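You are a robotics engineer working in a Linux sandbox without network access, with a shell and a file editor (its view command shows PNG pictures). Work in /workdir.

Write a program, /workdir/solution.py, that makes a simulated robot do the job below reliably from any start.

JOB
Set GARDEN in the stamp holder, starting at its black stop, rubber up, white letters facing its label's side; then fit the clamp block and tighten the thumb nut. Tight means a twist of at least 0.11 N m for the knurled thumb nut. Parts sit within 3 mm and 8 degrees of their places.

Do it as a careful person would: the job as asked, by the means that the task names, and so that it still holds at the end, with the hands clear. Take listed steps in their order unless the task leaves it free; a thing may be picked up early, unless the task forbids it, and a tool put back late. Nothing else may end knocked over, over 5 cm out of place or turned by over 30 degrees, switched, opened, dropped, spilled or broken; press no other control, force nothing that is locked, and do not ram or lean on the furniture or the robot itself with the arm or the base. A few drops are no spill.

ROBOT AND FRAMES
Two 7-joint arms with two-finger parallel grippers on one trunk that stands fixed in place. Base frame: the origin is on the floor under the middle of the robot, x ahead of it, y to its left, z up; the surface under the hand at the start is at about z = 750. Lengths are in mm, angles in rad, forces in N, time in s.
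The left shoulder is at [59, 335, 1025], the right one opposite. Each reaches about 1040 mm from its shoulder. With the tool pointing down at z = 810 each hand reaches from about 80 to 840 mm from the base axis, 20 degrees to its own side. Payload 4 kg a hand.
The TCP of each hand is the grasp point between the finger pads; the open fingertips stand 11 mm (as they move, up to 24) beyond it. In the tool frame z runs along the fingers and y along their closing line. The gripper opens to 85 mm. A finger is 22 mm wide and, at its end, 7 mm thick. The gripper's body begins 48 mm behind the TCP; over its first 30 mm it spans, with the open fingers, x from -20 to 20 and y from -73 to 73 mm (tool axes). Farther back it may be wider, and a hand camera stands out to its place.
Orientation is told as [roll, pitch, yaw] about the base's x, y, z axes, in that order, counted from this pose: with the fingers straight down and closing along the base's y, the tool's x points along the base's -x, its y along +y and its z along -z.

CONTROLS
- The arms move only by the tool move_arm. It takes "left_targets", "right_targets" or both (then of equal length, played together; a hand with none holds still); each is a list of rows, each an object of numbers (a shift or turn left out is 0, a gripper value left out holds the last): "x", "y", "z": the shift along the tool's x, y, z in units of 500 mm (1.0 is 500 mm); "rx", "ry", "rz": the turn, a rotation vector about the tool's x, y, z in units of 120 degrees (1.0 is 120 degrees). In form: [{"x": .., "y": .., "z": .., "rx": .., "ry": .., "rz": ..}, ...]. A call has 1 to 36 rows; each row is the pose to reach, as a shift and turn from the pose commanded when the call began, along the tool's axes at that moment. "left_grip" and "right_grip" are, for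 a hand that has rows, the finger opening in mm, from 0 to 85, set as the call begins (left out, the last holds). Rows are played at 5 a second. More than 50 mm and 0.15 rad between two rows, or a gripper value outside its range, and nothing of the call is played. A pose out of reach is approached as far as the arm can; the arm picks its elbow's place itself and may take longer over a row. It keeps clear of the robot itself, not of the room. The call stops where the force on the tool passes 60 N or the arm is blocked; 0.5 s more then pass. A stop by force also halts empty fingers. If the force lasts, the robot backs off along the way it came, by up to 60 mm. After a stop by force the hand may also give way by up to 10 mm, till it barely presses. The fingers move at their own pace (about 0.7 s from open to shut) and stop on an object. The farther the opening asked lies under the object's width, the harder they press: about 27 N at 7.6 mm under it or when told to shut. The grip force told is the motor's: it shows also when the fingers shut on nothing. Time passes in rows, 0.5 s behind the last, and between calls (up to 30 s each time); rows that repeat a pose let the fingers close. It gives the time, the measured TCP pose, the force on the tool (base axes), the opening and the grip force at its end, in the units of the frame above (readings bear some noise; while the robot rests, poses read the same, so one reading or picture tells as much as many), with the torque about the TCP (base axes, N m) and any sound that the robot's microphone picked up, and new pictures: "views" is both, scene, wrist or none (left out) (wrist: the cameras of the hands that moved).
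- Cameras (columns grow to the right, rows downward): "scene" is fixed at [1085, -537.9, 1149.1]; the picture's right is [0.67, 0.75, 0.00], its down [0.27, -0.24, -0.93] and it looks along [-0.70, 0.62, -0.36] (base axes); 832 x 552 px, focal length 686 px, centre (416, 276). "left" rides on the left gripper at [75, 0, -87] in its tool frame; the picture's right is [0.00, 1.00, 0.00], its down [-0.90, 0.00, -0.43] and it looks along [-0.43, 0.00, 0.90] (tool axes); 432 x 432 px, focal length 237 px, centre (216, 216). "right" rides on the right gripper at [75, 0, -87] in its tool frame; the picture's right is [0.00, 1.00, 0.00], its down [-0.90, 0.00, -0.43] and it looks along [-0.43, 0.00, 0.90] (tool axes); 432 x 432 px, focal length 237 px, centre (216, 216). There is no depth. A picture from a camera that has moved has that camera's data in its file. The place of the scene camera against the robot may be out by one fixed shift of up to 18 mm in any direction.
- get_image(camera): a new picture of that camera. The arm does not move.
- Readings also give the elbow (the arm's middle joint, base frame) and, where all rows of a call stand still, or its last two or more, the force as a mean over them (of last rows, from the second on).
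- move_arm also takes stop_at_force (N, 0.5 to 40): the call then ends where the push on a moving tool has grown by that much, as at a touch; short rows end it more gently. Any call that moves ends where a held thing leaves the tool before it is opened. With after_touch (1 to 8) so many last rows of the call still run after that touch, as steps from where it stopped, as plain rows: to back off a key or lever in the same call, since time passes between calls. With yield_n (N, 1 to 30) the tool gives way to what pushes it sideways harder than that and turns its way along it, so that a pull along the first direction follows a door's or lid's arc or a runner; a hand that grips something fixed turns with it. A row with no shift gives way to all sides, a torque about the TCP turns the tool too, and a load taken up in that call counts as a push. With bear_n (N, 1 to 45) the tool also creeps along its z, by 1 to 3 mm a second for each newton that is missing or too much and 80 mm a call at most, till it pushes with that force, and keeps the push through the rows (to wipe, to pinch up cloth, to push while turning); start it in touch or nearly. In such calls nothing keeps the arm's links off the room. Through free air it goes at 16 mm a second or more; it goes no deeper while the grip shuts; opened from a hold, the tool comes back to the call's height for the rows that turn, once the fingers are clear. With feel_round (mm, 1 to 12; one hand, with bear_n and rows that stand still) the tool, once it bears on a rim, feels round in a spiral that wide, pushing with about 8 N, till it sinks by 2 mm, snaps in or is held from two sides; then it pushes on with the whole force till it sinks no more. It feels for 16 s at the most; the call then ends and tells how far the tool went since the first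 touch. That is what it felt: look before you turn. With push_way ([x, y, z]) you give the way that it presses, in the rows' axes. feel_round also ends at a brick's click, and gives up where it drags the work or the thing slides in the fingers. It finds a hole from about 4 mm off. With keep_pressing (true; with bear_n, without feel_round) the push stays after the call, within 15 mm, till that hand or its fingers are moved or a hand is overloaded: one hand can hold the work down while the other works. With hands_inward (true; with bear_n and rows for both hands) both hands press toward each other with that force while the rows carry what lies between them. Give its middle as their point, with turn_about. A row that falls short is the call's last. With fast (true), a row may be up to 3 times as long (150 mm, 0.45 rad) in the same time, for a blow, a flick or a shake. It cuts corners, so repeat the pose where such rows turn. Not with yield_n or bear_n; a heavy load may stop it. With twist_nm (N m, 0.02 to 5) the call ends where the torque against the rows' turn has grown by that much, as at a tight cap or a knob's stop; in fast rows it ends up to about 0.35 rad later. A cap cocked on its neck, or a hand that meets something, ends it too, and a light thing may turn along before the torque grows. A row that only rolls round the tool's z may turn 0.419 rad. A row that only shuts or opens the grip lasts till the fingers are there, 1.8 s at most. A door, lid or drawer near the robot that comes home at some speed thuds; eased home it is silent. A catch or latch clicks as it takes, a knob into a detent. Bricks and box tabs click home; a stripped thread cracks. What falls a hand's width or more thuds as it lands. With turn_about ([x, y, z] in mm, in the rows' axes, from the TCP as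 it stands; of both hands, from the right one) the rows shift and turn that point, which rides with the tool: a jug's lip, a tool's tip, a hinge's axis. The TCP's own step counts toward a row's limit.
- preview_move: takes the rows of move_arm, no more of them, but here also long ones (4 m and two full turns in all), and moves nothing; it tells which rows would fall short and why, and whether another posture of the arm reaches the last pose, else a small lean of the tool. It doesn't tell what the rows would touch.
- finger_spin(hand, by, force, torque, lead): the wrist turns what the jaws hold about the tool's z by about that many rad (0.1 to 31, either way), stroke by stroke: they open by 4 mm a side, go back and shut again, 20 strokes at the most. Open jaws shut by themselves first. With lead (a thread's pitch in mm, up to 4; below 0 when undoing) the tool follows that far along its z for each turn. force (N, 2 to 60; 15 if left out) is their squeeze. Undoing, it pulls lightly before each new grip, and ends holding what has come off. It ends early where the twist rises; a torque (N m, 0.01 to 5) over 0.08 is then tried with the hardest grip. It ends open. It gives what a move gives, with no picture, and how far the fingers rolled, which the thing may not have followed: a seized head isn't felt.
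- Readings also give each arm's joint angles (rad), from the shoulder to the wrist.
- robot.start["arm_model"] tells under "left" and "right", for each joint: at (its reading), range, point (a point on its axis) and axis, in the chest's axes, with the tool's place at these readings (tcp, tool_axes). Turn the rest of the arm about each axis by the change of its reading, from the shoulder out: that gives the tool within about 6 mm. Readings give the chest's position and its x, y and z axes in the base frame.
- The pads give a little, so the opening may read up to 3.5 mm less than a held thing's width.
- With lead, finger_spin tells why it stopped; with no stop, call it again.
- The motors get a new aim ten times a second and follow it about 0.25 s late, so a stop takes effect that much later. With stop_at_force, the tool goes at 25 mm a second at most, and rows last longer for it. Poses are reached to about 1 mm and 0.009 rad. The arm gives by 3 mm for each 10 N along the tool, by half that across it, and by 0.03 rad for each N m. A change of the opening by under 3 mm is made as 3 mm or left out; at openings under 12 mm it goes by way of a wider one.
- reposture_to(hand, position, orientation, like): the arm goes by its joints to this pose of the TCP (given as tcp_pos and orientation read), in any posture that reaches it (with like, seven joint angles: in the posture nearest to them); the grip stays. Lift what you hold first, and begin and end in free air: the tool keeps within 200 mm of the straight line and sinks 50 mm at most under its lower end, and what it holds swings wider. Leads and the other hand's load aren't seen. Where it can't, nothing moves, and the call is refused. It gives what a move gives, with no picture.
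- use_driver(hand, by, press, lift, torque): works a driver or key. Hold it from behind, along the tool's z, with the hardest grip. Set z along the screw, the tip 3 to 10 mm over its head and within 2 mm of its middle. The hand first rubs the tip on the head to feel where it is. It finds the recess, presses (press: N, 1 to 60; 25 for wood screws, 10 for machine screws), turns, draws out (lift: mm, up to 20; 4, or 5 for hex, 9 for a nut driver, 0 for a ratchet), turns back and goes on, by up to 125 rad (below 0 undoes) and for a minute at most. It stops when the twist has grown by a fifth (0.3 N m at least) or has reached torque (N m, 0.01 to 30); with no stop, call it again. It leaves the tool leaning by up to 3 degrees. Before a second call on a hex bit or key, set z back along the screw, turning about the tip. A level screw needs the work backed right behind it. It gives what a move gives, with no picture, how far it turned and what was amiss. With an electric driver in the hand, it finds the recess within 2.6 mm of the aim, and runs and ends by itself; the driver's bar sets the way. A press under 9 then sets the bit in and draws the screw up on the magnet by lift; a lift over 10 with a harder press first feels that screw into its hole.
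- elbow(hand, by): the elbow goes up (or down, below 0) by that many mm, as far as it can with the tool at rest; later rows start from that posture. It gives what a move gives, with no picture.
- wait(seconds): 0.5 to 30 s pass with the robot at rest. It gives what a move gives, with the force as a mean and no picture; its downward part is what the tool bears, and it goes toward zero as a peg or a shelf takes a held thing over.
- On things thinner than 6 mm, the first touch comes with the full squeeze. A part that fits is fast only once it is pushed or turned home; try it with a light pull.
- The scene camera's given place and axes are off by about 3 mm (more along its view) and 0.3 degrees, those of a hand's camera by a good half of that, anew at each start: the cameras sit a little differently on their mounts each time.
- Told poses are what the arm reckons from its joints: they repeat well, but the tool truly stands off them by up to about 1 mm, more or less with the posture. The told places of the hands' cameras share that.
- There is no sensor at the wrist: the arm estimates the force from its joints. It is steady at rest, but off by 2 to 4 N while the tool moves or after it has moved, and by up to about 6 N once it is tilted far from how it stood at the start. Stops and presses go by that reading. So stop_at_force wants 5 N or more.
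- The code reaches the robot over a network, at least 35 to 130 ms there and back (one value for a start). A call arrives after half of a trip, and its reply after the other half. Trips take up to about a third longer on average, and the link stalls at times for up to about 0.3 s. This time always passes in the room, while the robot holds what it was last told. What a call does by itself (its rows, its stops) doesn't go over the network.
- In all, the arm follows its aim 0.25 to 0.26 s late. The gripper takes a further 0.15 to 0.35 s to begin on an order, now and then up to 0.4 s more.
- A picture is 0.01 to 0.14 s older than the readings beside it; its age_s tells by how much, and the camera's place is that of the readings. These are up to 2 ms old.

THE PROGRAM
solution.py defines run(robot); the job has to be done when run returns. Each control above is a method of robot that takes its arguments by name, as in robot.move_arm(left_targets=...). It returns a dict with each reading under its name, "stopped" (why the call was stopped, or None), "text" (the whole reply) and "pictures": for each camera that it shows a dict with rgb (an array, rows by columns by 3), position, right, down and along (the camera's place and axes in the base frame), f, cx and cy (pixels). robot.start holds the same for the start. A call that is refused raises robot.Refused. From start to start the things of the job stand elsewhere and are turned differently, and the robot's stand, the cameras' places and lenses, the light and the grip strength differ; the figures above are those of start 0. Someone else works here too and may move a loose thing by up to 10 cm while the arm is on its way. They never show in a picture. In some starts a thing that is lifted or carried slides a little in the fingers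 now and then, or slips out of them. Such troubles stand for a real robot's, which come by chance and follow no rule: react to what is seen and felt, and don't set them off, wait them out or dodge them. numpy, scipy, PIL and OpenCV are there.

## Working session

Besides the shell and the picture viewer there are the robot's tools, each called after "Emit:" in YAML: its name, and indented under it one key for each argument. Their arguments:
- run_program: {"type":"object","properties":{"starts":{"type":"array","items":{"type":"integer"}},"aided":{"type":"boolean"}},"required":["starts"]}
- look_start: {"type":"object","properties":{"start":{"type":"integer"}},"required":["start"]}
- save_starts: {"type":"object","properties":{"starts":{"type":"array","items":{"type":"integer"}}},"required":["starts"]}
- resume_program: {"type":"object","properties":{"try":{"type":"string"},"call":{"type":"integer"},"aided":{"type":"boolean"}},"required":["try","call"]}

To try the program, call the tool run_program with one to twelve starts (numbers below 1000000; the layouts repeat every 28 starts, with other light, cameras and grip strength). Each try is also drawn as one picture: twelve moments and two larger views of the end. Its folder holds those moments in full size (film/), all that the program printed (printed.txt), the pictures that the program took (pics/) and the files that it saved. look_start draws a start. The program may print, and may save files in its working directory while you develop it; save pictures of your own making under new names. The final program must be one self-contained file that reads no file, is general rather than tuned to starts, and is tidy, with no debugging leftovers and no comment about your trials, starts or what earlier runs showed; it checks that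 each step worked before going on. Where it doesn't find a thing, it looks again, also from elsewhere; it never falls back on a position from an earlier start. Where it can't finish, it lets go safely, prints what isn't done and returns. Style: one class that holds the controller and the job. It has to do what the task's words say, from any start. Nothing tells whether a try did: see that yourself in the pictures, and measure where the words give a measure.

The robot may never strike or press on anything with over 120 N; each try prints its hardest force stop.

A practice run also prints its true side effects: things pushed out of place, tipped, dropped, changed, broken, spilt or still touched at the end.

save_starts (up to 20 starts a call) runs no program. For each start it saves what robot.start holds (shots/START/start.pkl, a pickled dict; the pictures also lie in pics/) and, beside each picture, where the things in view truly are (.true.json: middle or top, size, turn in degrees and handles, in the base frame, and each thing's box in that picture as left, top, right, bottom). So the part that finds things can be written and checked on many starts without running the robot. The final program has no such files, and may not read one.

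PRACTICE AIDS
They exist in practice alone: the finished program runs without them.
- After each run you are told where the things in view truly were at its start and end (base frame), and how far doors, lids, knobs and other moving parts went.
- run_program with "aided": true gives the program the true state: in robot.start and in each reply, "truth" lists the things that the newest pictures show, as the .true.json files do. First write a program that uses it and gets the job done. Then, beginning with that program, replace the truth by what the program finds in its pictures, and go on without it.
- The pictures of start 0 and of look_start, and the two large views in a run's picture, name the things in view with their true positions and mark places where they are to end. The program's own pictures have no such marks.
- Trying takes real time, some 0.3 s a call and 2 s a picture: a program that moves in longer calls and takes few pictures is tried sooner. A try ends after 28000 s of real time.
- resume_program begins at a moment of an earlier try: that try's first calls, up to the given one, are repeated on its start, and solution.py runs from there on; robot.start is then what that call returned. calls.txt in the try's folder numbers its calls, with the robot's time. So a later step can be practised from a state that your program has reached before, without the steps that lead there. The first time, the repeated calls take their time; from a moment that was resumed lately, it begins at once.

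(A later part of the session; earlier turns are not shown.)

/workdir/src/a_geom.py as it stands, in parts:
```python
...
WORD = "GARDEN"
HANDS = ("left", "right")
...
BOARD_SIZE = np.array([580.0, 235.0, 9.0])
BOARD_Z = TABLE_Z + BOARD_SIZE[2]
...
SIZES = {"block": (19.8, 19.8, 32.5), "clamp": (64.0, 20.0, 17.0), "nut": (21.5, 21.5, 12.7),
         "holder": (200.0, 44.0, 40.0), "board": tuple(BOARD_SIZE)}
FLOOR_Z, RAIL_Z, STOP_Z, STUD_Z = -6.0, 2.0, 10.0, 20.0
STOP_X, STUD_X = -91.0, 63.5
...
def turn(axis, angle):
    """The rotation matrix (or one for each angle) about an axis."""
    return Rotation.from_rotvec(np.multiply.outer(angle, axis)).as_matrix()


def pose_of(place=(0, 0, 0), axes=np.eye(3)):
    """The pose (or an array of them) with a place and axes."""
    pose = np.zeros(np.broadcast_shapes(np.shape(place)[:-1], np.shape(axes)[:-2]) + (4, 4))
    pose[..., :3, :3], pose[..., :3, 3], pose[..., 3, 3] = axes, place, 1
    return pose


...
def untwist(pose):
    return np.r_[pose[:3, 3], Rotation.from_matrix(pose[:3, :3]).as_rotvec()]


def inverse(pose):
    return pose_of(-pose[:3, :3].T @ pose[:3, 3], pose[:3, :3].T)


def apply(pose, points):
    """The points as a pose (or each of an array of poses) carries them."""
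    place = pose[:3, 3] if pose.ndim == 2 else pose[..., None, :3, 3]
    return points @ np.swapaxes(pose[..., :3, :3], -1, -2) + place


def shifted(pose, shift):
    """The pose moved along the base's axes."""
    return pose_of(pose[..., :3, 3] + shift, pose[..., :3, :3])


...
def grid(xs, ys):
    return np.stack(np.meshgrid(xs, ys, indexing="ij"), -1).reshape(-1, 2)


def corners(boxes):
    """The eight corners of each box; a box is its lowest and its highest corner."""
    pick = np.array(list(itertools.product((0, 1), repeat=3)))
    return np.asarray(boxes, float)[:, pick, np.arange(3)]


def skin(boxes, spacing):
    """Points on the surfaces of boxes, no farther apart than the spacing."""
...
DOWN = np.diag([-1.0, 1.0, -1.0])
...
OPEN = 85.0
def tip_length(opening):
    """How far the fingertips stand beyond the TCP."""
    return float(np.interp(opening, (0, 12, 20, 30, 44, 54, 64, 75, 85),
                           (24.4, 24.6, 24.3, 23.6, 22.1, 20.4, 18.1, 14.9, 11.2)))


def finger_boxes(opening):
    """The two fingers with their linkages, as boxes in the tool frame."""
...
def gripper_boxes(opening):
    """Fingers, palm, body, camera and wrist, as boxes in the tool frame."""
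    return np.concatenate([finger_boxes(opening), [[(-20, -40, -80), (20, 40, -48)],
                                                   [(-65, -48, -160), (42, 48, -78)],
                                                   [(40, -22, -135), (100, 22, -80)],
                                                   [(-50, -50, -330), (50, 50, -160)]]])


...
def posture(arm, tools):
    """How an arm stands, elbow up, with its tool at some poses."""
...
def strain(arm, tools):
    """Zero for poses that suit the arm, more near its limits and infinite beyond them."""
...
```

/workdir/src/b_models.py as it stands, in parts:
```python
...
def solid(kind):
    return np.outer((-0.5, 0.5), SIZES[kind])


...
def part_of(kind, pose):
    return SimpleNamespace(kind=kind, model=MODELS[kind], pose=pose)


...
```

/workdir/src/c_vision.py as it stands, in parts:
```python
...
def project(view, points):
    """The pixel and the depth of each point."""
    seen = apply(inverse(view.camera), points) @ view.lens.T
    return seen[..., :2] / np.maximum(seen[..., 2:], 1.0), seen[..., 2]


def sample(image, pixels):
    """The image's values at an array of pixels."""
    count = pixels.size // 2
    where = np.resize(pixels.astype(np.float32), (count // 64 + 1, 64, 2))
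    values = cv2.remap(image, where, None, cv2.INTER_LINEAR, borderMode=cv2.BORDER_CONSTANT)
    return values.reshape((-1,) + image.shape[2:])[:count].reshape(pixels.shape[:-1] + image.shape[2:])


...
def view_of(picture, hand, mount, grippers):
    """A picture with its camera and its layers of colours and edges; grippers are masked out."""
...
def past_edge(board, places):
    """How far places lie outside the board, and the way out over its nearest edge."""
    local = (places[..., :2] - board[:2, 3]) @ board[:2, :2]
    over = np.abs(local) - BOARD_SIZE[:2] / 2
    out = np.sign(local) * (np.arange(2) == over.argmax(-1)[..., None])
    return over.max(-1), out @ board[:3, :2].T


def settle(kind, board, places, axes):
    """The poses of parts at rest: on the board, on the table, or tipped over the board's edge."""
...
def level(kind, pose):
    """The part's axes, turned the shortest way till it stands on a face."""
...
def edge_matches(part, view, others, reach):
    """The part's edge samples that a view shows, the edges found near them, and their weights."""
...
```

```bash
cd /workdir; cat > src/e_plan.py <<'E'


# ------------------------------------------------------------------------------ planning the moves

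ORDER = [*WORD, "clamp", "nut"]
GAP = 13.0
OUTLINE = corners(np.r_[gripper_boxes(20), finger_boxes(OPEN)]).reshape(-1, 3)
SKINS = {kind: skin(MODELS[kind].boxes if kind == "holder" else [solid(kind)], 1.0)
         for kind in ("block", "clamp", "nut", "holder")}
MAP_CORNER, MAP_SIZE = np.array([150.0, -750.0]), np.array([950, 1500])
# The turns after which a part is as good as before.
SYMMETRIES = {"block": np.eye(4)[None], "holder": np.eye(4)[None], "clamp": np.array(TURNS[::2]),
              "nut": np.array([flip @ spin for flip in TURNS[::4]
                               for spin in pose_of(axes=turn(Z, np.radians(np.arange(0, 360, 15))))])}


def place_of(name):
    """Where a letter, the clamp or the nut belongs, in the holder's frame."""
    if name in WORD:
        width, _, height = SIZES["block"]
        return pose_of((STOP_X + (WORD.index(name) + 0.5) * width, 0, FLOOR_Z + height / 2))
    return pose_of((STUD_X, 0, FLOOR_Z + (name == "nut") * SIZES["clamp"][2] + SIZES[name][2] / 2))


@functools.lru_cache(None)
def gripper_skin(width):
    """Points on the fingers, as they close on a part of this width, and on the rest of the hand."""
    boxes = gripper_boxes(width + GAP)
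    return (skin(np.r_[finger_boxes(width)[[0, 4]], boxes[[0, 1, 4, 5]]], 6.5),
            skin(boxes[[2, 3, 6, 7, 8, 9, 10]], 20))


def grasps_of(kind, closings, depth, offsets, leans=(0, 15, 35)):
    """The tool poses in a part's frame by which it can be held, with their widths and costs.

    The fingertips pass the middle by the depth, unless the ground under the part forbids it.
    """
    half, rows = solid(kind)[1], []
    ups = [Z] if kind == "holder" else np.r_[np.eye(3), -np.eye(3)]
    for across, up, lean, way, offset, flip in itertools.product(closings, ups, leans, (1, -1), offsets, (1, -1)):
        if up @ across or (way < 0 and not lean) or (lean and offset and kind != "holder"):
            continue
        side, sine, cosine = way * np.cross(across, up), np.sin(np.radians(lean)), np.cos(np.radians(lean))
        back, width = cosine * up + sine * side, 2 * half @ across
        tip = (max(-depth * cosine, 1.8 + 11 * sine - half @ np.abs(up)) * up + offset * side
               + (lean > 30) * max(-depth * sine, 1.8 + 11 * cosine - half @ np.abs(side)) * side)
        pose = pose_of(tip + back * tip_length(width), np.c_[np.cross(back, flip * across), flip * across, -back])
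        final = not lean and across[1] and up[2] > 0 and tip[0] == (4 if kind == "block" else 0)
        cost = (abs(tip @ side) / 30) ** 2 + 0.3 * (width > 25 and kind != "holder")
        rows.append((pose, width, cost, final and kind != "holder"))
    return SimpleNamespace(**dict(zip(("poses", "widths", "costs", "final"), map(np.array, zip(*rows)))))


def subset(grasps, which):
    return SimpleNamespace(**{name: rows[which] for name, rows in vars(grasps).items()})


def holder_grasps():
    """The grasps to carry the holder by, and those that keep it still clear of the turning hand."""
    grasps = grasps_of("holder", [Y], 17.0, (-75, -30, -10, 10, 30, 75), (0, 15, 35, 55))
    body = apply(grasps.poses, gripper_skin(SIZES["holder"][1])[1])
    over = (np.abs(body[..., 0]) < 105) & (np.abs(body[..., 1]) < 20) & (body[..., 2] < 31)
    apart = np.hypot(body[..., 0] - STUD_X, body[..., 1]).min(1)
    carrying, steadying = (subset(grasps, ~over.any(1) & which) for which in (True, apart > 135))
    steadying.costs = np.zeros_like(steadying.costs)
    return carrying, steadying


GRASPS = {"block": grasps_of("block", [X, Y, Z], 3.0, (0, 4, -4)), "clamp": grasps_of("clamp", [X, Y, Z], -1.0, [0]),
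          "nut": grasps_of("nut", [Y], 3.0, [0])}
GRASPS["holder"], STEADYING = holder_grasps()
# The tool's place for turning the nut, in the holder's frame, with its fingertips just over the clamp.
TURNING = pose_of((STUD_X, 0, FLOOR_Z + SIZES["clamp"][2] + 2.5 + tip_length(SIZES["nut"][0])), DOWN)


def cells(points):
    index = (points[..., :2] - MAP_CORNER + 0.5).astype(np.int32).clip(0, MAP_SIZE - 1)
    return index[..., 0], index[..., 1]


def grown(heights, radius):
    return cv2.dilate(heights, cv2.getStructuringElement(cv2.MORPH_ELLIPSE, (2 * radius + 1,) * 2))


def relief_of(board, things):
    """Maps of the work place: heights as they are and with a margin, and the way to the next thing.

    With the margin, the table beside and behind the board counts as cluttered.
    """
    rim = apply(board, corners([solid("board")])[0, [1, 3, 7, 5]])
    off_board, tops = np.ones(MAP_SIZE, np.uint8), np.zeros(MAP_SIZE, np.float32)
    cv2.fillConvexPoly(off_board, np.transpose(cells(rim)[::-1]).copy(), 0)
    ground = grown(np.float32(BOARD_Z - BOARD_SIZE[2] * off_board), 1)
    clutter = np.clip((cv2.distanceTransform(off_board, cv2.DIST_L2, 3) - 45) / 2, 0, 45)
    clutter[:cells(rim)[0].min()] = 0
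    for thing in things:
        points = apply(thing.pose, SKINS[thing.kind])
        np.maximum.at(tops, cells(points), points[:, 2])
    return SimpleNamespace(board=board, tight=np.maximum(ground, grown(tops, 1)),
                           wide=np.maximum(ground + clutter, grown(tops, 7) + 4),
                           room=cv2.distanceTransform(np.uint8(tops == 0), cv2.DIST_L2, 5))


def headroom(heights, poses, points):
    """For each pose, how far the lowest of its points stays over a map of heights."""
    chunks = (apply(np.float32(some), np.float32(points)) for some in np.array_split(poses, len(poses) // 500 + 1))
    return np.concatenate([(world[..., 2] - heights[cells(world)]).min(-1) for world in chunks])


def reach_costs(arm, tools):
    """The strain of poses and of the way up from them; those near a failed one cost more."""
    costs = np.maximum(strain(arm, tools), strain(arm, shifted(tools, 50 * Z)))
    for failed in arm.shunned:
        near = np.linalg.norm(tools[..., :3, 3] - failed[:3, 3], axis=-1) < 25
        costs = costs + 2.0 * (near & ((tools[..., :3, :3] * failed[:3, :3]).sum((-1, -2)) > 2.9))
    return costs


def grasp_costs(arms, relief, grasps, poses):
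    """The cost of holding a part at each pose, with each hand, by each grasp."""
    tools = poses[:, None] @ grasps.poses
    costs = np.full((len(HANDS),) + tools.shape[:2], np.inf)
    for width in set(grasps.widths):
        which = (tools[..., 2, 2] < -0.5) & (np.abs(tools[..., 2, 1]) < 0.5) & (grasps.widths == width)
        some, (fingers, body) = tools[which], gripper_skin(width)
        cost = np.array([reach_costs(arms[hand], some) for hand in HANDS])
        cost += 1.5 * (1 + some[:, 2, 2]) + np.abs(some[:, 2, 1])
        for heights, points, least, price in ((relief.wide, body, 3, np.inf), (relief.tight, fingers, 1, np.inf),
                                              (relief.wide, fingers, 1, 0.7), (relief.wide, body, 12, 0.2)):
            live = np.flatnonzero(np.isfinite(cost).any(0))
            cost[:, live[headroom(heights, some[live], points) < least]] += price
        costs[:, which] = cost
    return costs.transpose(1, 0, 2)


def resting_poses(kind, relief, upright=False):
    """Poses on free spots of the board where a part may be set down on its way."""
    places = apply(relief.board, np.insert(grid(np.arange(-250, 251, 10), np.arange(-85, 86, 10)), 2, 0, 1))[:, :2]
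    room, spots = relief.room[cells(places)], []
    while room.max() > np.linalg.norm(solid(kind)[1]) + 12 and len(spots) < 24:
        spots.append(places[room.argmax()])
        room = np.where(np.linalg.norm(places - spots[-1], axis=1) < 40, 0, room)
    rests = [np.eye(3)]
    if kind == "block" and not upright:
        rests += [ON_SIDE @ spin[:3, :3] for spin in TURNS[:4]]
    axes = np.concatenate([turn(Z, np.radians(np.arange(0, 360, 30))) @ rest for rest in rests])
    return settle(kind, relief.board, np.reshape(spots, (-1, 2)).repeat(len(axes), 0),
                  np.tile(axes, (len(spots), 1, 1)))


def plan_move(arms, relief, part, goals, arriving):
    """The first move of the cheapest way to one of the goals, by way of rests on the board if need be.

    Arriving is the cost of reaching each goal with each hand by each grasp.
    """
    grasps, starts = GRASPS[part.kind], part.pose @ SYMMETRIES[part.kind]
    leaving = grasp_costs(arms, relief, grasps, starts) + grasps.costs
    ends, onward = goals, arriving
    if (leaving.min(0) + arriving.min(0)).min() > 2.2 and part.kind != "holder":
        rests = resting_poses(part.kind, relief)
        detour = sum(np.linalg.norm(rests[:, :3, 3] - end[:3, 3], axis=1) for end in (part.pose, goals[0])) / 800
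        holding = grasp_costs(arms, relief, grasps, rests)
        ends = np.r_[goals, rests]
        for _ in range(3):
            left = (holding + grasps.costs + onward.min(0)).min((1, 2)) + 1.5 + detour
            onward = np.r_[arriving, holding + left[:, None, None]]
    total = leaving.min(0) + onward.min(0)
    if not np.isfinite(total.min()):
        return None
    hand, k = np.unravel_index(total.argmin(), total.shape)
    end = onward[:, hand, k].argmin()
    return SimpleNamespace(hand=HANDS[hand], grasp=grasps.poses[k], width=grasps.widths[k], cost=total.min(),
                           start=starts[leaving[:, hand, k].argmin()], end=ends[end], last=end < len(goals))


def seating_costs(arms, kind, goals):
    """The cost of putting a part into the holder, at each goal, with each hand, by each grasp."""
    grasps = GRASPS[kind]
    costs = np.stack([reach_costs(arms[hand], goals[:, None] @ grasps.poses) for hand in HANDS], 1)
    costs += 0.3 * (grasps.poses[:, 0, 0] < 0) * (kind == "block")
    return np.where(grasps.final & (goals[:, None, None, 2, 2] * grasps.poses[:, 2, 2] < -0.9), costs, np.inf)


def tightening_costs(arms, relief, holders, spare):
    """For each pose of the holder, the cost of each hand steadying it by each grasp while the other turns."""
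    costs = grasp_costs(arms, relief, STEADYING, holders) if relief else np.stack(
        [reach_costs(arms[hand], holders[:, None] @ STEADYING.poses) for hand in HANDS], 1)
    for k, (helper, turner) in enumerate((HANDS, HANDS[::-1])):
        turning = posture(arms[turner], holders[:, None] @ TURNING)
        apart = (posture(arms[helper], holders[:, None] @ STEADYING.poses).wrist - turning.wrist)[..., 1]
        costs[:, k] += np.where((apart * (1 - 2 * k) > 135 + spare) & (turning.spare > spare), 0, np.inf)
    return costs


def work_costs(arms, relief, holders, spare):
    """How ill each pose of the holder suits the job, with some mm of reach and room to spare."""
    feet = apply(holders, corners([[(-70 - spare / 2, -12, 0), (55 + spare / 2, 12, 0)]])[0])
    fine = (past_edge(relief.board, feet)[0].max(1) < 0) & (holders[:, 2, 2] > 0.998)
    costs = np.where(fine, tightening_costs(arms, None, holders, spare).min((1, 2)), np.inf)
    for name in (WORD[0], WORD[2], WORD[-1]):
        tools = holders @ pose_of(place_of(name)[:3, 3] + 30 * Z, DOWN)
        reach = np.max([posture(arms[hand], tools).spare for hand in HANDS], 0)
        costs += np.where(reach > spare + 8, np.maximum(1 - reach / 80, 0) / 2, np.inf)
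    live = np.flatnonzero(np.isfinite(costs))
    lane = skin([[(-90, -30, 3), (80, 30, 3)]], 8)
    costs[live[headroom(relief.tight, holders[live], lane) < 0]] = np.inf
    return costs


def work_poses(arms, relief, lasting, holder):
    """The best poses to bring the holder to, and their costs; lasting maps what will stay on the board."""
    places = apply(relief.board, np.insert(grid(np.arange(-260, 261, 8), np.arange(-92, 93, 8)), 2, 0, 1))[:, :2]
    turns = np.radians(np.arange(-180, 180, 7.5))
    axes = turn(Z, turns) @ level("holder", holder.pose)
    poses = pose_of(np.insert(places, 2, BOARD_Z + STUD_Z, 1)[:, None], axes).reshape(-1, 4, 4)
    costs = np.linalg.norm(poses[:, :2, 3] - holder.pose[:2, 3], axis=1) / 100 + np.tile(np.abs(turns), len(places))
    room = relief.room[cells(apply(poses, np.linspace(-84 * X, 84 * X, 12)))].min(1) - SIZES["holder"][1] / 2
    poses, costs = poses[room > 10], (costs + np.maximum(28 - room, 0) / 15)[room > 10]
    costs += work_costs(arms, relief, poses, 45)
    best = np.argsort(costs)[:600]
    costs = costs[best] + tightening_costs(arms, lasting, poses[best], 45).min((1, 2)) / 2
    return poses[best], costs
E
cat > lib.py <<'E'
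import pickle,glob,time,sys
for f in ('a_geom','b_models','c_vision','d_find','e_plan'): exec(compile(open(f'/workdir/src/{f}.py').read(),f,'exec'))
np.set_printoptions(precision=2,suppress=True,linewidth=170)
def load(path,idx=None):
    S=pickle.load(open(path if isinstance(path,str) else f'/workdir/data/{path}.pkl','rb'))
    if idx is not None: S=[S[i] for i in idx]
    V=[view_of(s['pic'],s['cam'],np.eye(4),[(s['tool'],gripper_boxes(s['width'])[:9])]) for s in S]
    return S,V
KIND={'letter':'block','clamp':'clamp','knurled':'nut','stamp':'holder','green':'board'}
def true_parts(truth):
    out={}
    for n,t in truth.items():
        k=KIND.get(n.split()[0])
        if k and ('board' not in n or 'craft' in n) and (k!='board' or 'board' in n):
            p=part_of(k,pose_of(t['centre'],turn(Z,np.radians(t['yaw']))));p.tilt=t['tilt'];p.name=n.split()[1].upper() if k=='block' else k;p.true=p.pose.copy();out[p.name]=p
    return out
def draw(view,parts,k=2):
    im=cv2.resize(view.rgb[...,::-1].clip(0,255).astype(np.uint8),None,fx=k,fy=k,interpolation=cv2.INTER_CUBIC)
    for p in parts:
        m=edge_matches(p,view,parts,1.5)
        if m is None: continue
        for u,w in zip(project(view,m[0])[0],m[3]): cv2.circle(im,tuple(((u+.5)*k-.5).round().astype(int)),1 if k>2 else 0,(0,255,255) if w>.5 else (255,0,255),-1)
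    return im
def tile(ims,nc,path='/workdir/v/a.png'):
    ims=list(ims)
    while len(ims)%nc: ims.append(ims[0]*0)
    cv2.imwrite(path,np.vstack([np.hstack(ims[i:i+nc]) for i in range(0,len(ims),nc)]))
E
cat > p1.py <<'E'
from lib import *
import os
arms=pickle.load(open('arms.pkl','rb'))
for a in arms.values(): a.shunned=[]
L=pickle.load(open('data/layouts.pk','rb'))
print({k:(len(g.poses),g.final.sum()) for k,g in GRASPS.items()},len(STEADYING.poses),[len(x) for x in gripper_skin(19.8)])
for g in STEADYING.poses: print(g[:3,3],g[:3,2],g[:3,0])
yaw=lambda p:round(np.degrees(np.arctan2(p[1,0],p[0,0])))
lean=lambda t:round(np.degrees(np.arccos(np.clip(-t[2,2],-1,1))))
for s in map(int,sys.argv[1:]) if sys.argv[1:] else range(28):
    T=true_parts(L[s]);t0=time.time()
    B=T.pop('board').pose if 'board' in T else pose_of((650,60,754.5),turn(Z,-np.pi/2))
    F={n:p for k,p,n in pickle.load(open(f'data/found{s}.pk','rb'))[2]} if os.path.exists(f'data/found{s}.pk') else {}
    for n,p in T.items():
        if p.tilt and n in F and np.linalg.norm((F[n]-p.pose)[:3,3])<5: p.pose=F[n]
        else:
            a=p.pose[:3,:3]
            if p.tilt>80: a=a@(turn(Y,np.pi/2) if p.kind=='block' else ON_SIDE)
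            p.pose=settle(p.kind,B,p.pose[None,:2,3],a[None])[0]
    H=T['holder'];out=[]
    rel=relief_of(B,[p for p in T.values() if p is not H]);last=relief_of(B,[T[n] for n in 'OST' if n in T])
    ok=np.isfinite(work_costs(arms,rel,H.pose[None],22)[0]+tightening_costs(arms,last,H.pose[None],22).min())
    if not ok:
        G,c=work_poses(arms,rel,last,H)
        m=plan_move(arms,rel,H,G,grasp_costs(arms,rel,GRASPS['holder'],G)+c[:,None,None])
        if m is None: print(s,'NO HOLDER MOVE',np.isfinite(c).sum());continue
        out.append(f'H{H.pose[:2,3].round()}{yaw(H.pose)}>{m.end[:2,3].round()}{yaw(m.end)} {m.hand[0]}{lean(m.end@m.grasp)} x{(m.grasp@[0,0,22,1])[0]:.0f} c{m.cost:.1f} n{np.isfinite(c).sum()}');H.pose=m.end
    for n in ORDER:
        if n not in T: continue
        p=T[n];o=n[:2]+':'
        for i in range(5):
            G=H.pose@place_of(n)@SYMMETRIES[p.kind]
            m=plan_move(arms,relief_of(B,[q for q in T.values() if q is not p]),p,G,seating_costs(arms,p.kind,G))
            if m is None: o+='FAIL';break
            o+=m.hand[0]+(f'{lean(m.start@m.grasp)}/{lean(m.end@m.grasp)}' if not m.last else f'{m.cost:.1f}');p.pose=m.end
            if m.last: break
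        out.append(o)
    print(s,*out,f'{time.time()-t0:.0f}s')
E
export OMP_NUM_THREADS=1; python3 p1.py
```

```text
{'block': (168, np.float64(2.0)), 'clamp': (120, np.float64(2.0)), 'nut': (40, np.int64(2)), 'holder': (58, np.int64(0))} 2 [528, 394]
[-79.18   0.     3.49] [ 0.82 -0.   -0.57] [-0.57  0.   -0.82]
[-79.18   0.     3.49] [ 0.82 -0.   -0.57] [ 0.57 -0.    0.82]Traceback (most recent call last):
  File "/workdir/p1.py", line 33, in <module>
    m=plan_move(arms,relief_of(B,[q for q in T.values() if q is not p]),p,G,seating_costs(arms,p.kind,G))
                                                                            ~~~~~~~~~~~~~^^^^^^^^^^^^^^^
  File "e_plan", line 181, in seating_costs
TypeError: ufunc 'bitwise_and' not supported for the input types, and the inputs could not be safely coerced to any supported types according to the casting rule ''safe''
```

```bash
cd /workdir; python3 - <<'E'
s=open('src/e_plan.py').read()
s=s.replace('''final = not lean and across[1] and up[2] > 0 and tip[0] == (4 if kind == "block" else 0)''','''final = (lean, across[1], up[2], tip[0]) == (0, 1, 1, 4 if kind == "block" else 0)''')
s=s.replace('''rows.append((pose, width, cost, final and kind != "holder"))''','''rows.append((pose, width, cost, final))''')
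s=s.replace("(-75, -30, -10, 10, 30, 75)","(-88, -30, -10, 10, 30, 88)")
open('src/e_plan.py','w').write(s)
E
export OMP_NUM_THREADS=1; python3 p1.py
```

```text
{'block': (168, np.int64(2)), 'clamp': (120, np.int64(2)), 'nut': (40, np.int64(2)), 'holder': (58, np.int64(0))} 3 [528, 394]
[-90.93   0.     6.21] [ 0.57 -0.   -0.82] [-0.82  0.   -0.57]
[-92.18   0.     3.49] [ 0.82 -0.   -0.57] [-0.57  0.   -0.82]
[-92.18   0.     3.49] [ 0.82 -0.   -0.57] [ 0.57 -0.    0.82]
0 H[ 679. -134.]38>[623. -81.]83 r0 x-10 c1.8 n465 G:r15/15r0.0 A:l0/0r0.0 R:r0.0 D:r0.1 E:l0.7 N:r0.0 cl:r0.0 nu:r0.0 4s
1 G:l0.3 A:r0.8 R:l0.0 D:l0.0 E:l15/15r55/35l0.0 N:l0.0 cl:l23/35l-0.0 nu:l0.1 3s
2 H[624.  99.]-175>[602. 100.]-115 l0 x-10 c1.6 n488 G:l0.3 A:l0.7 R:l0.1 D:l0.1 E:l0.2 N:l0.0 cl:l0.1 nu:l-0.0 2s
3 H[701. -49.]-17>[649. -51.]-84 l15 x-10 c2.2 n494 G:l0.0 A:l0.6 R:l15/15r55/35r0.1 D:r27/35r0.0 E:l1.0 N:l0/0r0.0 cl:l0/0r-0.0 nu:r0.1 7s
4 H[ 665. -108.]92>[652. -92.]107 r0 x-10 c1.2 n577 G:r0.3 A:l0/0r0.0 R:l15/15r0.0 D:r0.1 E:l0/0r0.0 N:r0.0 cl:l0.3 nu:r0.0 5s
5 G:r15/15l0.0 A:l0.3 R:l0.4 D:l0.5 E:l0.3 N:r15/15r35/55r0.2 cl:r0.1 nu:r0.3 4s
6 G:r1.3 A:r0.5 R:r0.2 D:r0.1 E:r0.2 N:l0/0r0.0 cl:r0.1 nu:r0.3 2s
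7 G:l0/0r0.0 A:l0.6 R:l15/15r0.1 D:r0.4 E:l0.1 N:l0/0r35/55l0.0 cl:l0.0 nu:l-0.0 5s
8 H[ 707. -108.]175>[ 649. -105.]108 r15 x-10 c2.1 n573 G:r0.1 A:l15/15r0.0 R:r0.4 D:r0.1 E:r0.3 N:r0.3 cl:l35/55r0.0 nu:FAIL 3s
9 H[751. 171.]-100>[638. 120.]-108 l0 x-10 c2.3 n577 G:l0.0 A:l0.9 R:r0/0l0.0 D:r0/0l0.0 E:l0.7 N:l15/15l0.0 cl:l0.6 nu:l0.0 4s
10 H[662.  19.]-83>[640.  66.]-83 l15 x-10 c0.9 n516 G:r15/15l0.0 A:l0.4 R:r15/15l0.0 D:r0/0l0.0 E:l0.0 N:l15/15l0.0 cl:l0.2 nu:r0.4 5s
11 H[746. 217.]166>[694. 224.]84 l15 x-10 c2.4 n547 G:l0.6 A:l0.0 R:l0.0 D:r15/15l0.0 E:l0.0 N:l35/35l0.0 cl:r15/15l0.0 nu:l0.0 4s
12 G:r0.3 A:r0.6 R:r0.0 D:l10/15r0.0 E:r0.2 N:r0.0 cl:r0.7 nu:r0.0 2s
13 H[628. -89.]57>[626. -86.]80 r0 x-10 c0.7 n424 G:r0.6 A:l0/0r0.0 R:r0.1 D:r0/0r35/55r0.0 E:r0.5 N:l0.6 cl:r0.2 nu:r-0.0 5s
14 G:l0.0 A:l0.3 R:l0.2 D:r15/15r35/55l0.3 E:l0.4 N:l0.8 cl:l8/15r0.4 nu:r0.4 3s
15 H[721. -62.]173>[ 623. -114.]106 r15 x10 c3.4 n313 G:r1.2 A:l15/15r0.4 R:l15/15r0.6 D:r0.0 E:l35/35r55/35r0.5 N:r0.8 cl:l0.3 nu:r-0.0 4s
16 H[620.  53.]8>[656.  32.]68 l0 x-10 c2.3 n509 G:l15/15l35/55r0.0 A:l0.2 R:l0.2 D:r0.4 E:l0.1 N:l0.1 cl:r31/35l0.1 nu:l0.1 4s
17 H[712. 114.]-53>[660.  78.]-106 l15 x-10 c1.9 n563 G:r15/15r35/55l0.1 A:l0.0 R:l0.0 D:r0/0l0.0 E:r0/0l0.0 N:l0.3 cl:r29/35l0.0 nu:r0.3 6s
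18 G:l0.1 A:l0.0 R:l15/15l0.0 D:l0.5 E:l0/0l0.0 N:l0.0 cl:l0.2 nu:l0.0 3s
19 H[637. -37.]50>[634. -36.]80 r0 x-10 c0.9 n426 G:r0.2 A:l0/0r0.0 R:l0/0r0.0 D:FAIL E:r0.0 N:r0.1 cl:l0.1 nu:l0.1 5s
20 H[ 699. -130.]-56>[ 677. -139.]-78 r0 x-10 c1.1 n548 G:r0.0 A:r0.4 R:r0.0 D:r0.0 E:l0/0r55/35r0.0 N:r0.5 cl:r0.1 nu:r0.0 4s
21 H[684. -22.]86>[655. -38.]78 r15 x10 c1.3 n402 G:r0.0 A:l15/15r0.0 R:r0.0 D:r0.1 E:r0.7 N:l0.6 cl:l0.3 nu:l55/35l0.4 3s
22 H[648. 100.]-13>[607. 130.]-88 l0 x-10 c2.1 n541 G:r0/0r35/55l0.0 A:l0.0 R:r0/0l0.0 D:l0.6 E:l0.0 N:l0.0 cl:r0.3 nu:l0.1 4s
23 H[619. 133.]179>[546.  65.]127 l0 x-10 c2.2 n551 G:r0.0 A:l0.3 R:r0.0 D:r0/0l35/55r0.0 E:l0.3 N:r0.3 cl:r0.3 nu:r0.3 4s
24 H[685. 142.]-170>[638. 116.]-103 l0 x-10 c2.0 n454 G:l0.0 A:l0.5 R:l0.2 D:l0.3 E:l0.1 N:l0.4 cl:l0.1 nu:l0.1 2s
25 H[726.  -8.]17>[651. -44.]77 r15 x10 c2.4 n466 G:r1.1 A:r0.0 R:r0.5 D:r0/0l35/55r0.0 E:l1.4 N:l0.6 cl:r0.7 nu:r0.7 4s
26 NO HOLDER MOVE 477
27 H[697. 160.]56>[673. 152.]78 l0 x-10 c1.1 n558 G:r0/0l0.0 A:l0.0 R:l0.0 D:l0.0 E:l0.1 N:l0.2 cl:l22/35l-0.0 nu:l0.0 3s
```

```bash
cd /workdir; python3 - <<'E'
s=open('src/e_plan.py').read()
old=s[s.index("def grasps_of"):s.index("def subset")]
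new='''def grasps_of(kind, closings, depths, offsets, leans=(0, 15, 35)):
    """The tool poses in a part's frame by which it can be held, with their widths and costs.

    The fingertips pass the middle by one of the depths, unless the ground under the part forbids it.
    """
    half, rows = solid(kind)[1], []
    ups = [Z] if kind == "holder" else np.r_[np.eye(3), -np.eye(3)]
    for across, up, depth, lean, way, offset, flip in itertools.product(
            closings, ups, depths, leans, (1, -1), offsets, (1, -1)):
        variants = (lean > 0 and offset != 0) + (lean > 30 and depth != depths[0])
        if up @ across or (way < 0 and not lean) or (variants and kind != "holder"):
            continue
        side, sine, cosine = way * np.cross(across, up), np.sin(np.radians(lean)), np.cos(np.radians(lean))
        back, width = cosine * up + sine * side, 2 * half @ across
        tip = (max(-depth * cosine, 1.8 + 11 * sine - half @ np.abs(up)) * up + offset * side
               + (lean > 30) * max(-depth * sine, 1.8 + 11 * cosine - half @ np.abs(side)) * side)
        pose = pose_of(tip + back * tip_length(width), np.c_[np.cross(back, flip * across), flip * across, -back])
        final = (depth, lean, across[1], up[2], tip[0]) == (depths[0], 0, 1, 1, 4 if kind == "block" else 0)
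        cost = (tip @ side / 30) ** 2 + 0.4 * (depth != depths[0]) + 0.3 * (width > 25)
        rows.append((pose, width, cost, final))
    return SimpleNamespace(**dict(zip(("poses", "widths", "costs", "final"), map(np.array, zip(*rows)))))


'''
s=s.replace(old,new)
s=s.replace('''[Y], 17.0, (-88, -30, -10, 10, 30, 88), (0, 15, 35, 55))''','''[Y], (17, 13), (-88, -30, -12, 0, 12, 30, 88), (0, 15, 25, 35, 55))''')
s=s.replace('''    carrying, steadying = (subset(grasps, ~over.any(1) & which) for which in (True, apart > 135))
    steadying.costs = np.zeros_like(steadying.costs)
    return carrying, steadying
''','''    return (subset(grasps, ~over.any(1) & which) for which in (True, apart > 135))
''')
old=s[s.index('GRASPS = {'):s.index('GRASPS["holder"], ST')]
s=s.replace(old,'''GRASPS = {"block": grasps_of("block", [X, Y, Z], (3, -1), (0, 4, -4)),
          "clamp": grasps_of("clamp", [X, Y, Z], (-1, -2.5), [0]), "nut": grasps_of("nut", [Y, Z], (3, 0), [0])}
''')
s=s.replace('''    rests = [np.eye(3)]
    if kind == "block" and not upright:
        rests += [ON_SIDE @ spin[:3, :3] for spin in TURNS[:4]]
''','''    rests = [np.eye(3)] + [ON_SIDE @ spin[:3, :3] for spin in TURNS[:4 if kind == "block" else 1] if not upright]
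''')
s=s.replace('''def plan_move(''','''def ways_to_take(part):
    """The poses that a part may be taken for, and their costs: a tipped one also counts as half righted."""
    tilt = untwist(pose_of(axes=level(part.kind, part.pose) @ part.pose[:3, :3].T))[3:]
    shares = np.array([0, 0.5] if np.linalg.norm(tilt) > 0.1 else [0])
    pivot = pose_of(apply(part.pose, part.model.boxes[0].mean(0)))
    poses = pivot @ pose_of(axes=turn(tilt, shares)) @ inverse(pivot) @ part.pose
    turns = SYMMETRIES[part.kind]
    return (poses[:, None] @ turns).reshape(-1, 4, 4), 2 * shares.repeat(len(turns))


def plan_move(''')
s=s.replace('''    grasps, starts = GRASPS[part.kind], part.pose @ SYMMETRIES[part.kind]
    leaving = grasp_costs(arms, relief, grasps, starts) + grasps.costs
''','''    grasps, (starts, misfits) = GRASPS[part.kind], ways_to_take(part)
    leaving = grasp_costs(arms, relief, grasps, starts) + grasps.costs + misfits[:, None, None]
''')
open('src/e_plan.py','w').write(s)
E
sed -i 's/^for g in STEADYING.*$//' p1.py; export OMP_NUM_THREADS=1; python3 p1.py 8 19 26 21 1 15
```

```text
{'block': (288, np.int64(2)), 'clamp': (192, np.int64(2)), 'nut': (128, np.int64(2)), 'holder': (192, np.int64(2))} 8 [528, 394]
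8 H[ 707. -108.]175>[657. -89.]108 r15 x0 c2.2 n600 G:r0.1 A:l15/15r0.0 R:r0.4 D:r0.1 E:r0.3 N:r0.3 cl:l35/55r0.0 nu:FAIL 8s
19 H[637. -37.]50>[634. -36.]80 r0 x0 c1.0 n592 G:r0.2 A:l0/0r0.0 R:l0/0r0.0 D:r0/0l35/55r0.1 E:r0.0 N:r0.1 cl:l0.1 nu:l0.1 14s
26 H[ 731. -116.]93>[636.   4.]94 r35 x-2 c4.3 n596 G:r0.7 A:l1.5 R:r0.0 D:r0.0 E:l0.2 N:l0.1 cl:l0.0 nu:l0.1 5s
21 H[684. -22.]86>[655. -38.]78 r15 x-0 c1.4 n516 G:r0.0 A:l15/15r0.0 R:r0.0 D:r0.1 E:r0.7 N:l0.6 cl:l0.3 nu:l55/35l0.4 7s
1 G:l0.3 A:r0.8 R:l0.0 D:l0.0 E:l15/15r55/35l0.0 N:l0.0 cl:l23/35l-0.0 nu:l0.1 5s
15 H[721. -62.]173>[615. -90.]106 r15 x-12 c3.6 n332 G:r1.2 A:l15/15r0.5 R:l15/15r0.6 D:r0.0 E:l35/35r55/35r1.0 N:l0.6 cl:l0.2 nu:r-0.0 9s
```

```bash
cd /workdir; cat > p2.py <<'E'
from lib import *
S,V=load(8);ims=[]
T=true_parts(S[9]['truth']);p=T['nut'].pose[:3,3];print(S[9]['truth']['knurled thumb nut'],T['board'].pose[:3,3])
for s,v in zip(S,V):
    u,d=project(v,p)
    if d<260 and (u>50).all() and (u<382).all() and sample(v.free,u[None])[0]>.5:
        u=u.astype(int);ims.append(cv2.resize(s['pic']['rgb'][u[1]-50:u[1]+50,u[0]-50:u[0]+50,::-1],None,fx=3,fy=3,interpolation=cv2.INTER_CUBIC));print(s['tag'],v.camera[:3,3])
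tile(ims,len(ims))
E
python3 p2.py
```

```text
{'name': 'knurled thumb nut', 'centre': [668.0, -401.0, 760.0], 'size': [22.0, 22.0, 13.0], 'yaw': -172.0, 'tilt': 90, 'foot_top_z': [746.0, 775.0]} [605. -92. 754.]
survey [ 490.3 -404.2  967. ]
survey [ 708.8 -380.3  966.8]
knurled thumb nut [ 657.9 -332.9  924.8]
```

View /workdir/v/a.png

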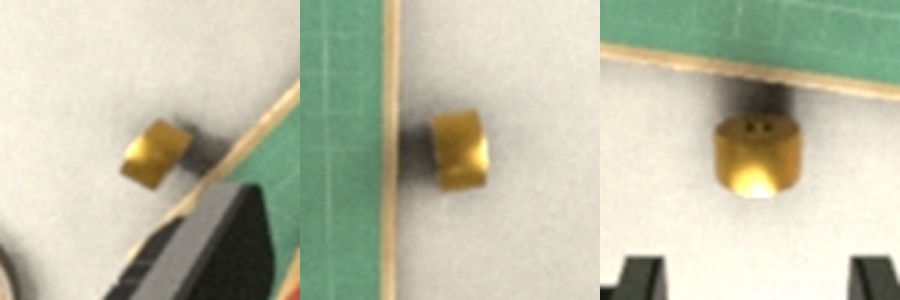

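```bash
cd /workdir; python3 - <<'E'
s=open('src/e_plan.py').read()
s=s.replace('''    rests = [np.eye(3)] + [ON_SIDE @ spin[:3, :3] for spin in TURNS[:4 if kind == "block" else 1] if not upright]
''','''    sides = {"block": TURNS[:4], "clamp": TURNS[:1], "nut": TURNS[1:2]}[kind]
    rests = [np.eye(3)] + [ON_SIDE @ side[:3, :3] for side in sides]
''')
s=s.replace("def resting_poses(kind, relief, upright=False):","def resting_poses(kind, relief):")
open('src/e_plan.py','w').write(s)
E
export OMP_NUM_THREADS=1; python3 p1.py 8 21
```

```text
{'block': (288, np.int64(2)), 'clamp': (192, np.int64(2)), 'nut': (128, np.int64(2)), 'holder': (192, np.int64(2))} 8 [528, 394]
8 H[ 707. -108.]175>[657. -89.]108 r15 x0 c2.2 n600 G:r0.1 A:l15/15r0.0 R:r0.4 D:r0.1 E:r0.3 N:r0.3 cl:l35/55r0.0 nu:r15/15l55/35r-0.0 9s
21 H[684. -22.]86>[655. -38.]78 r15 x-0 c1.4 n516 G:r0.0 A:l15/15r0.0 R:r0.0 D:r0.1 E:r0.7 N:l0.6 cl:l0.3 nu:l55/35l0.4 7s
```

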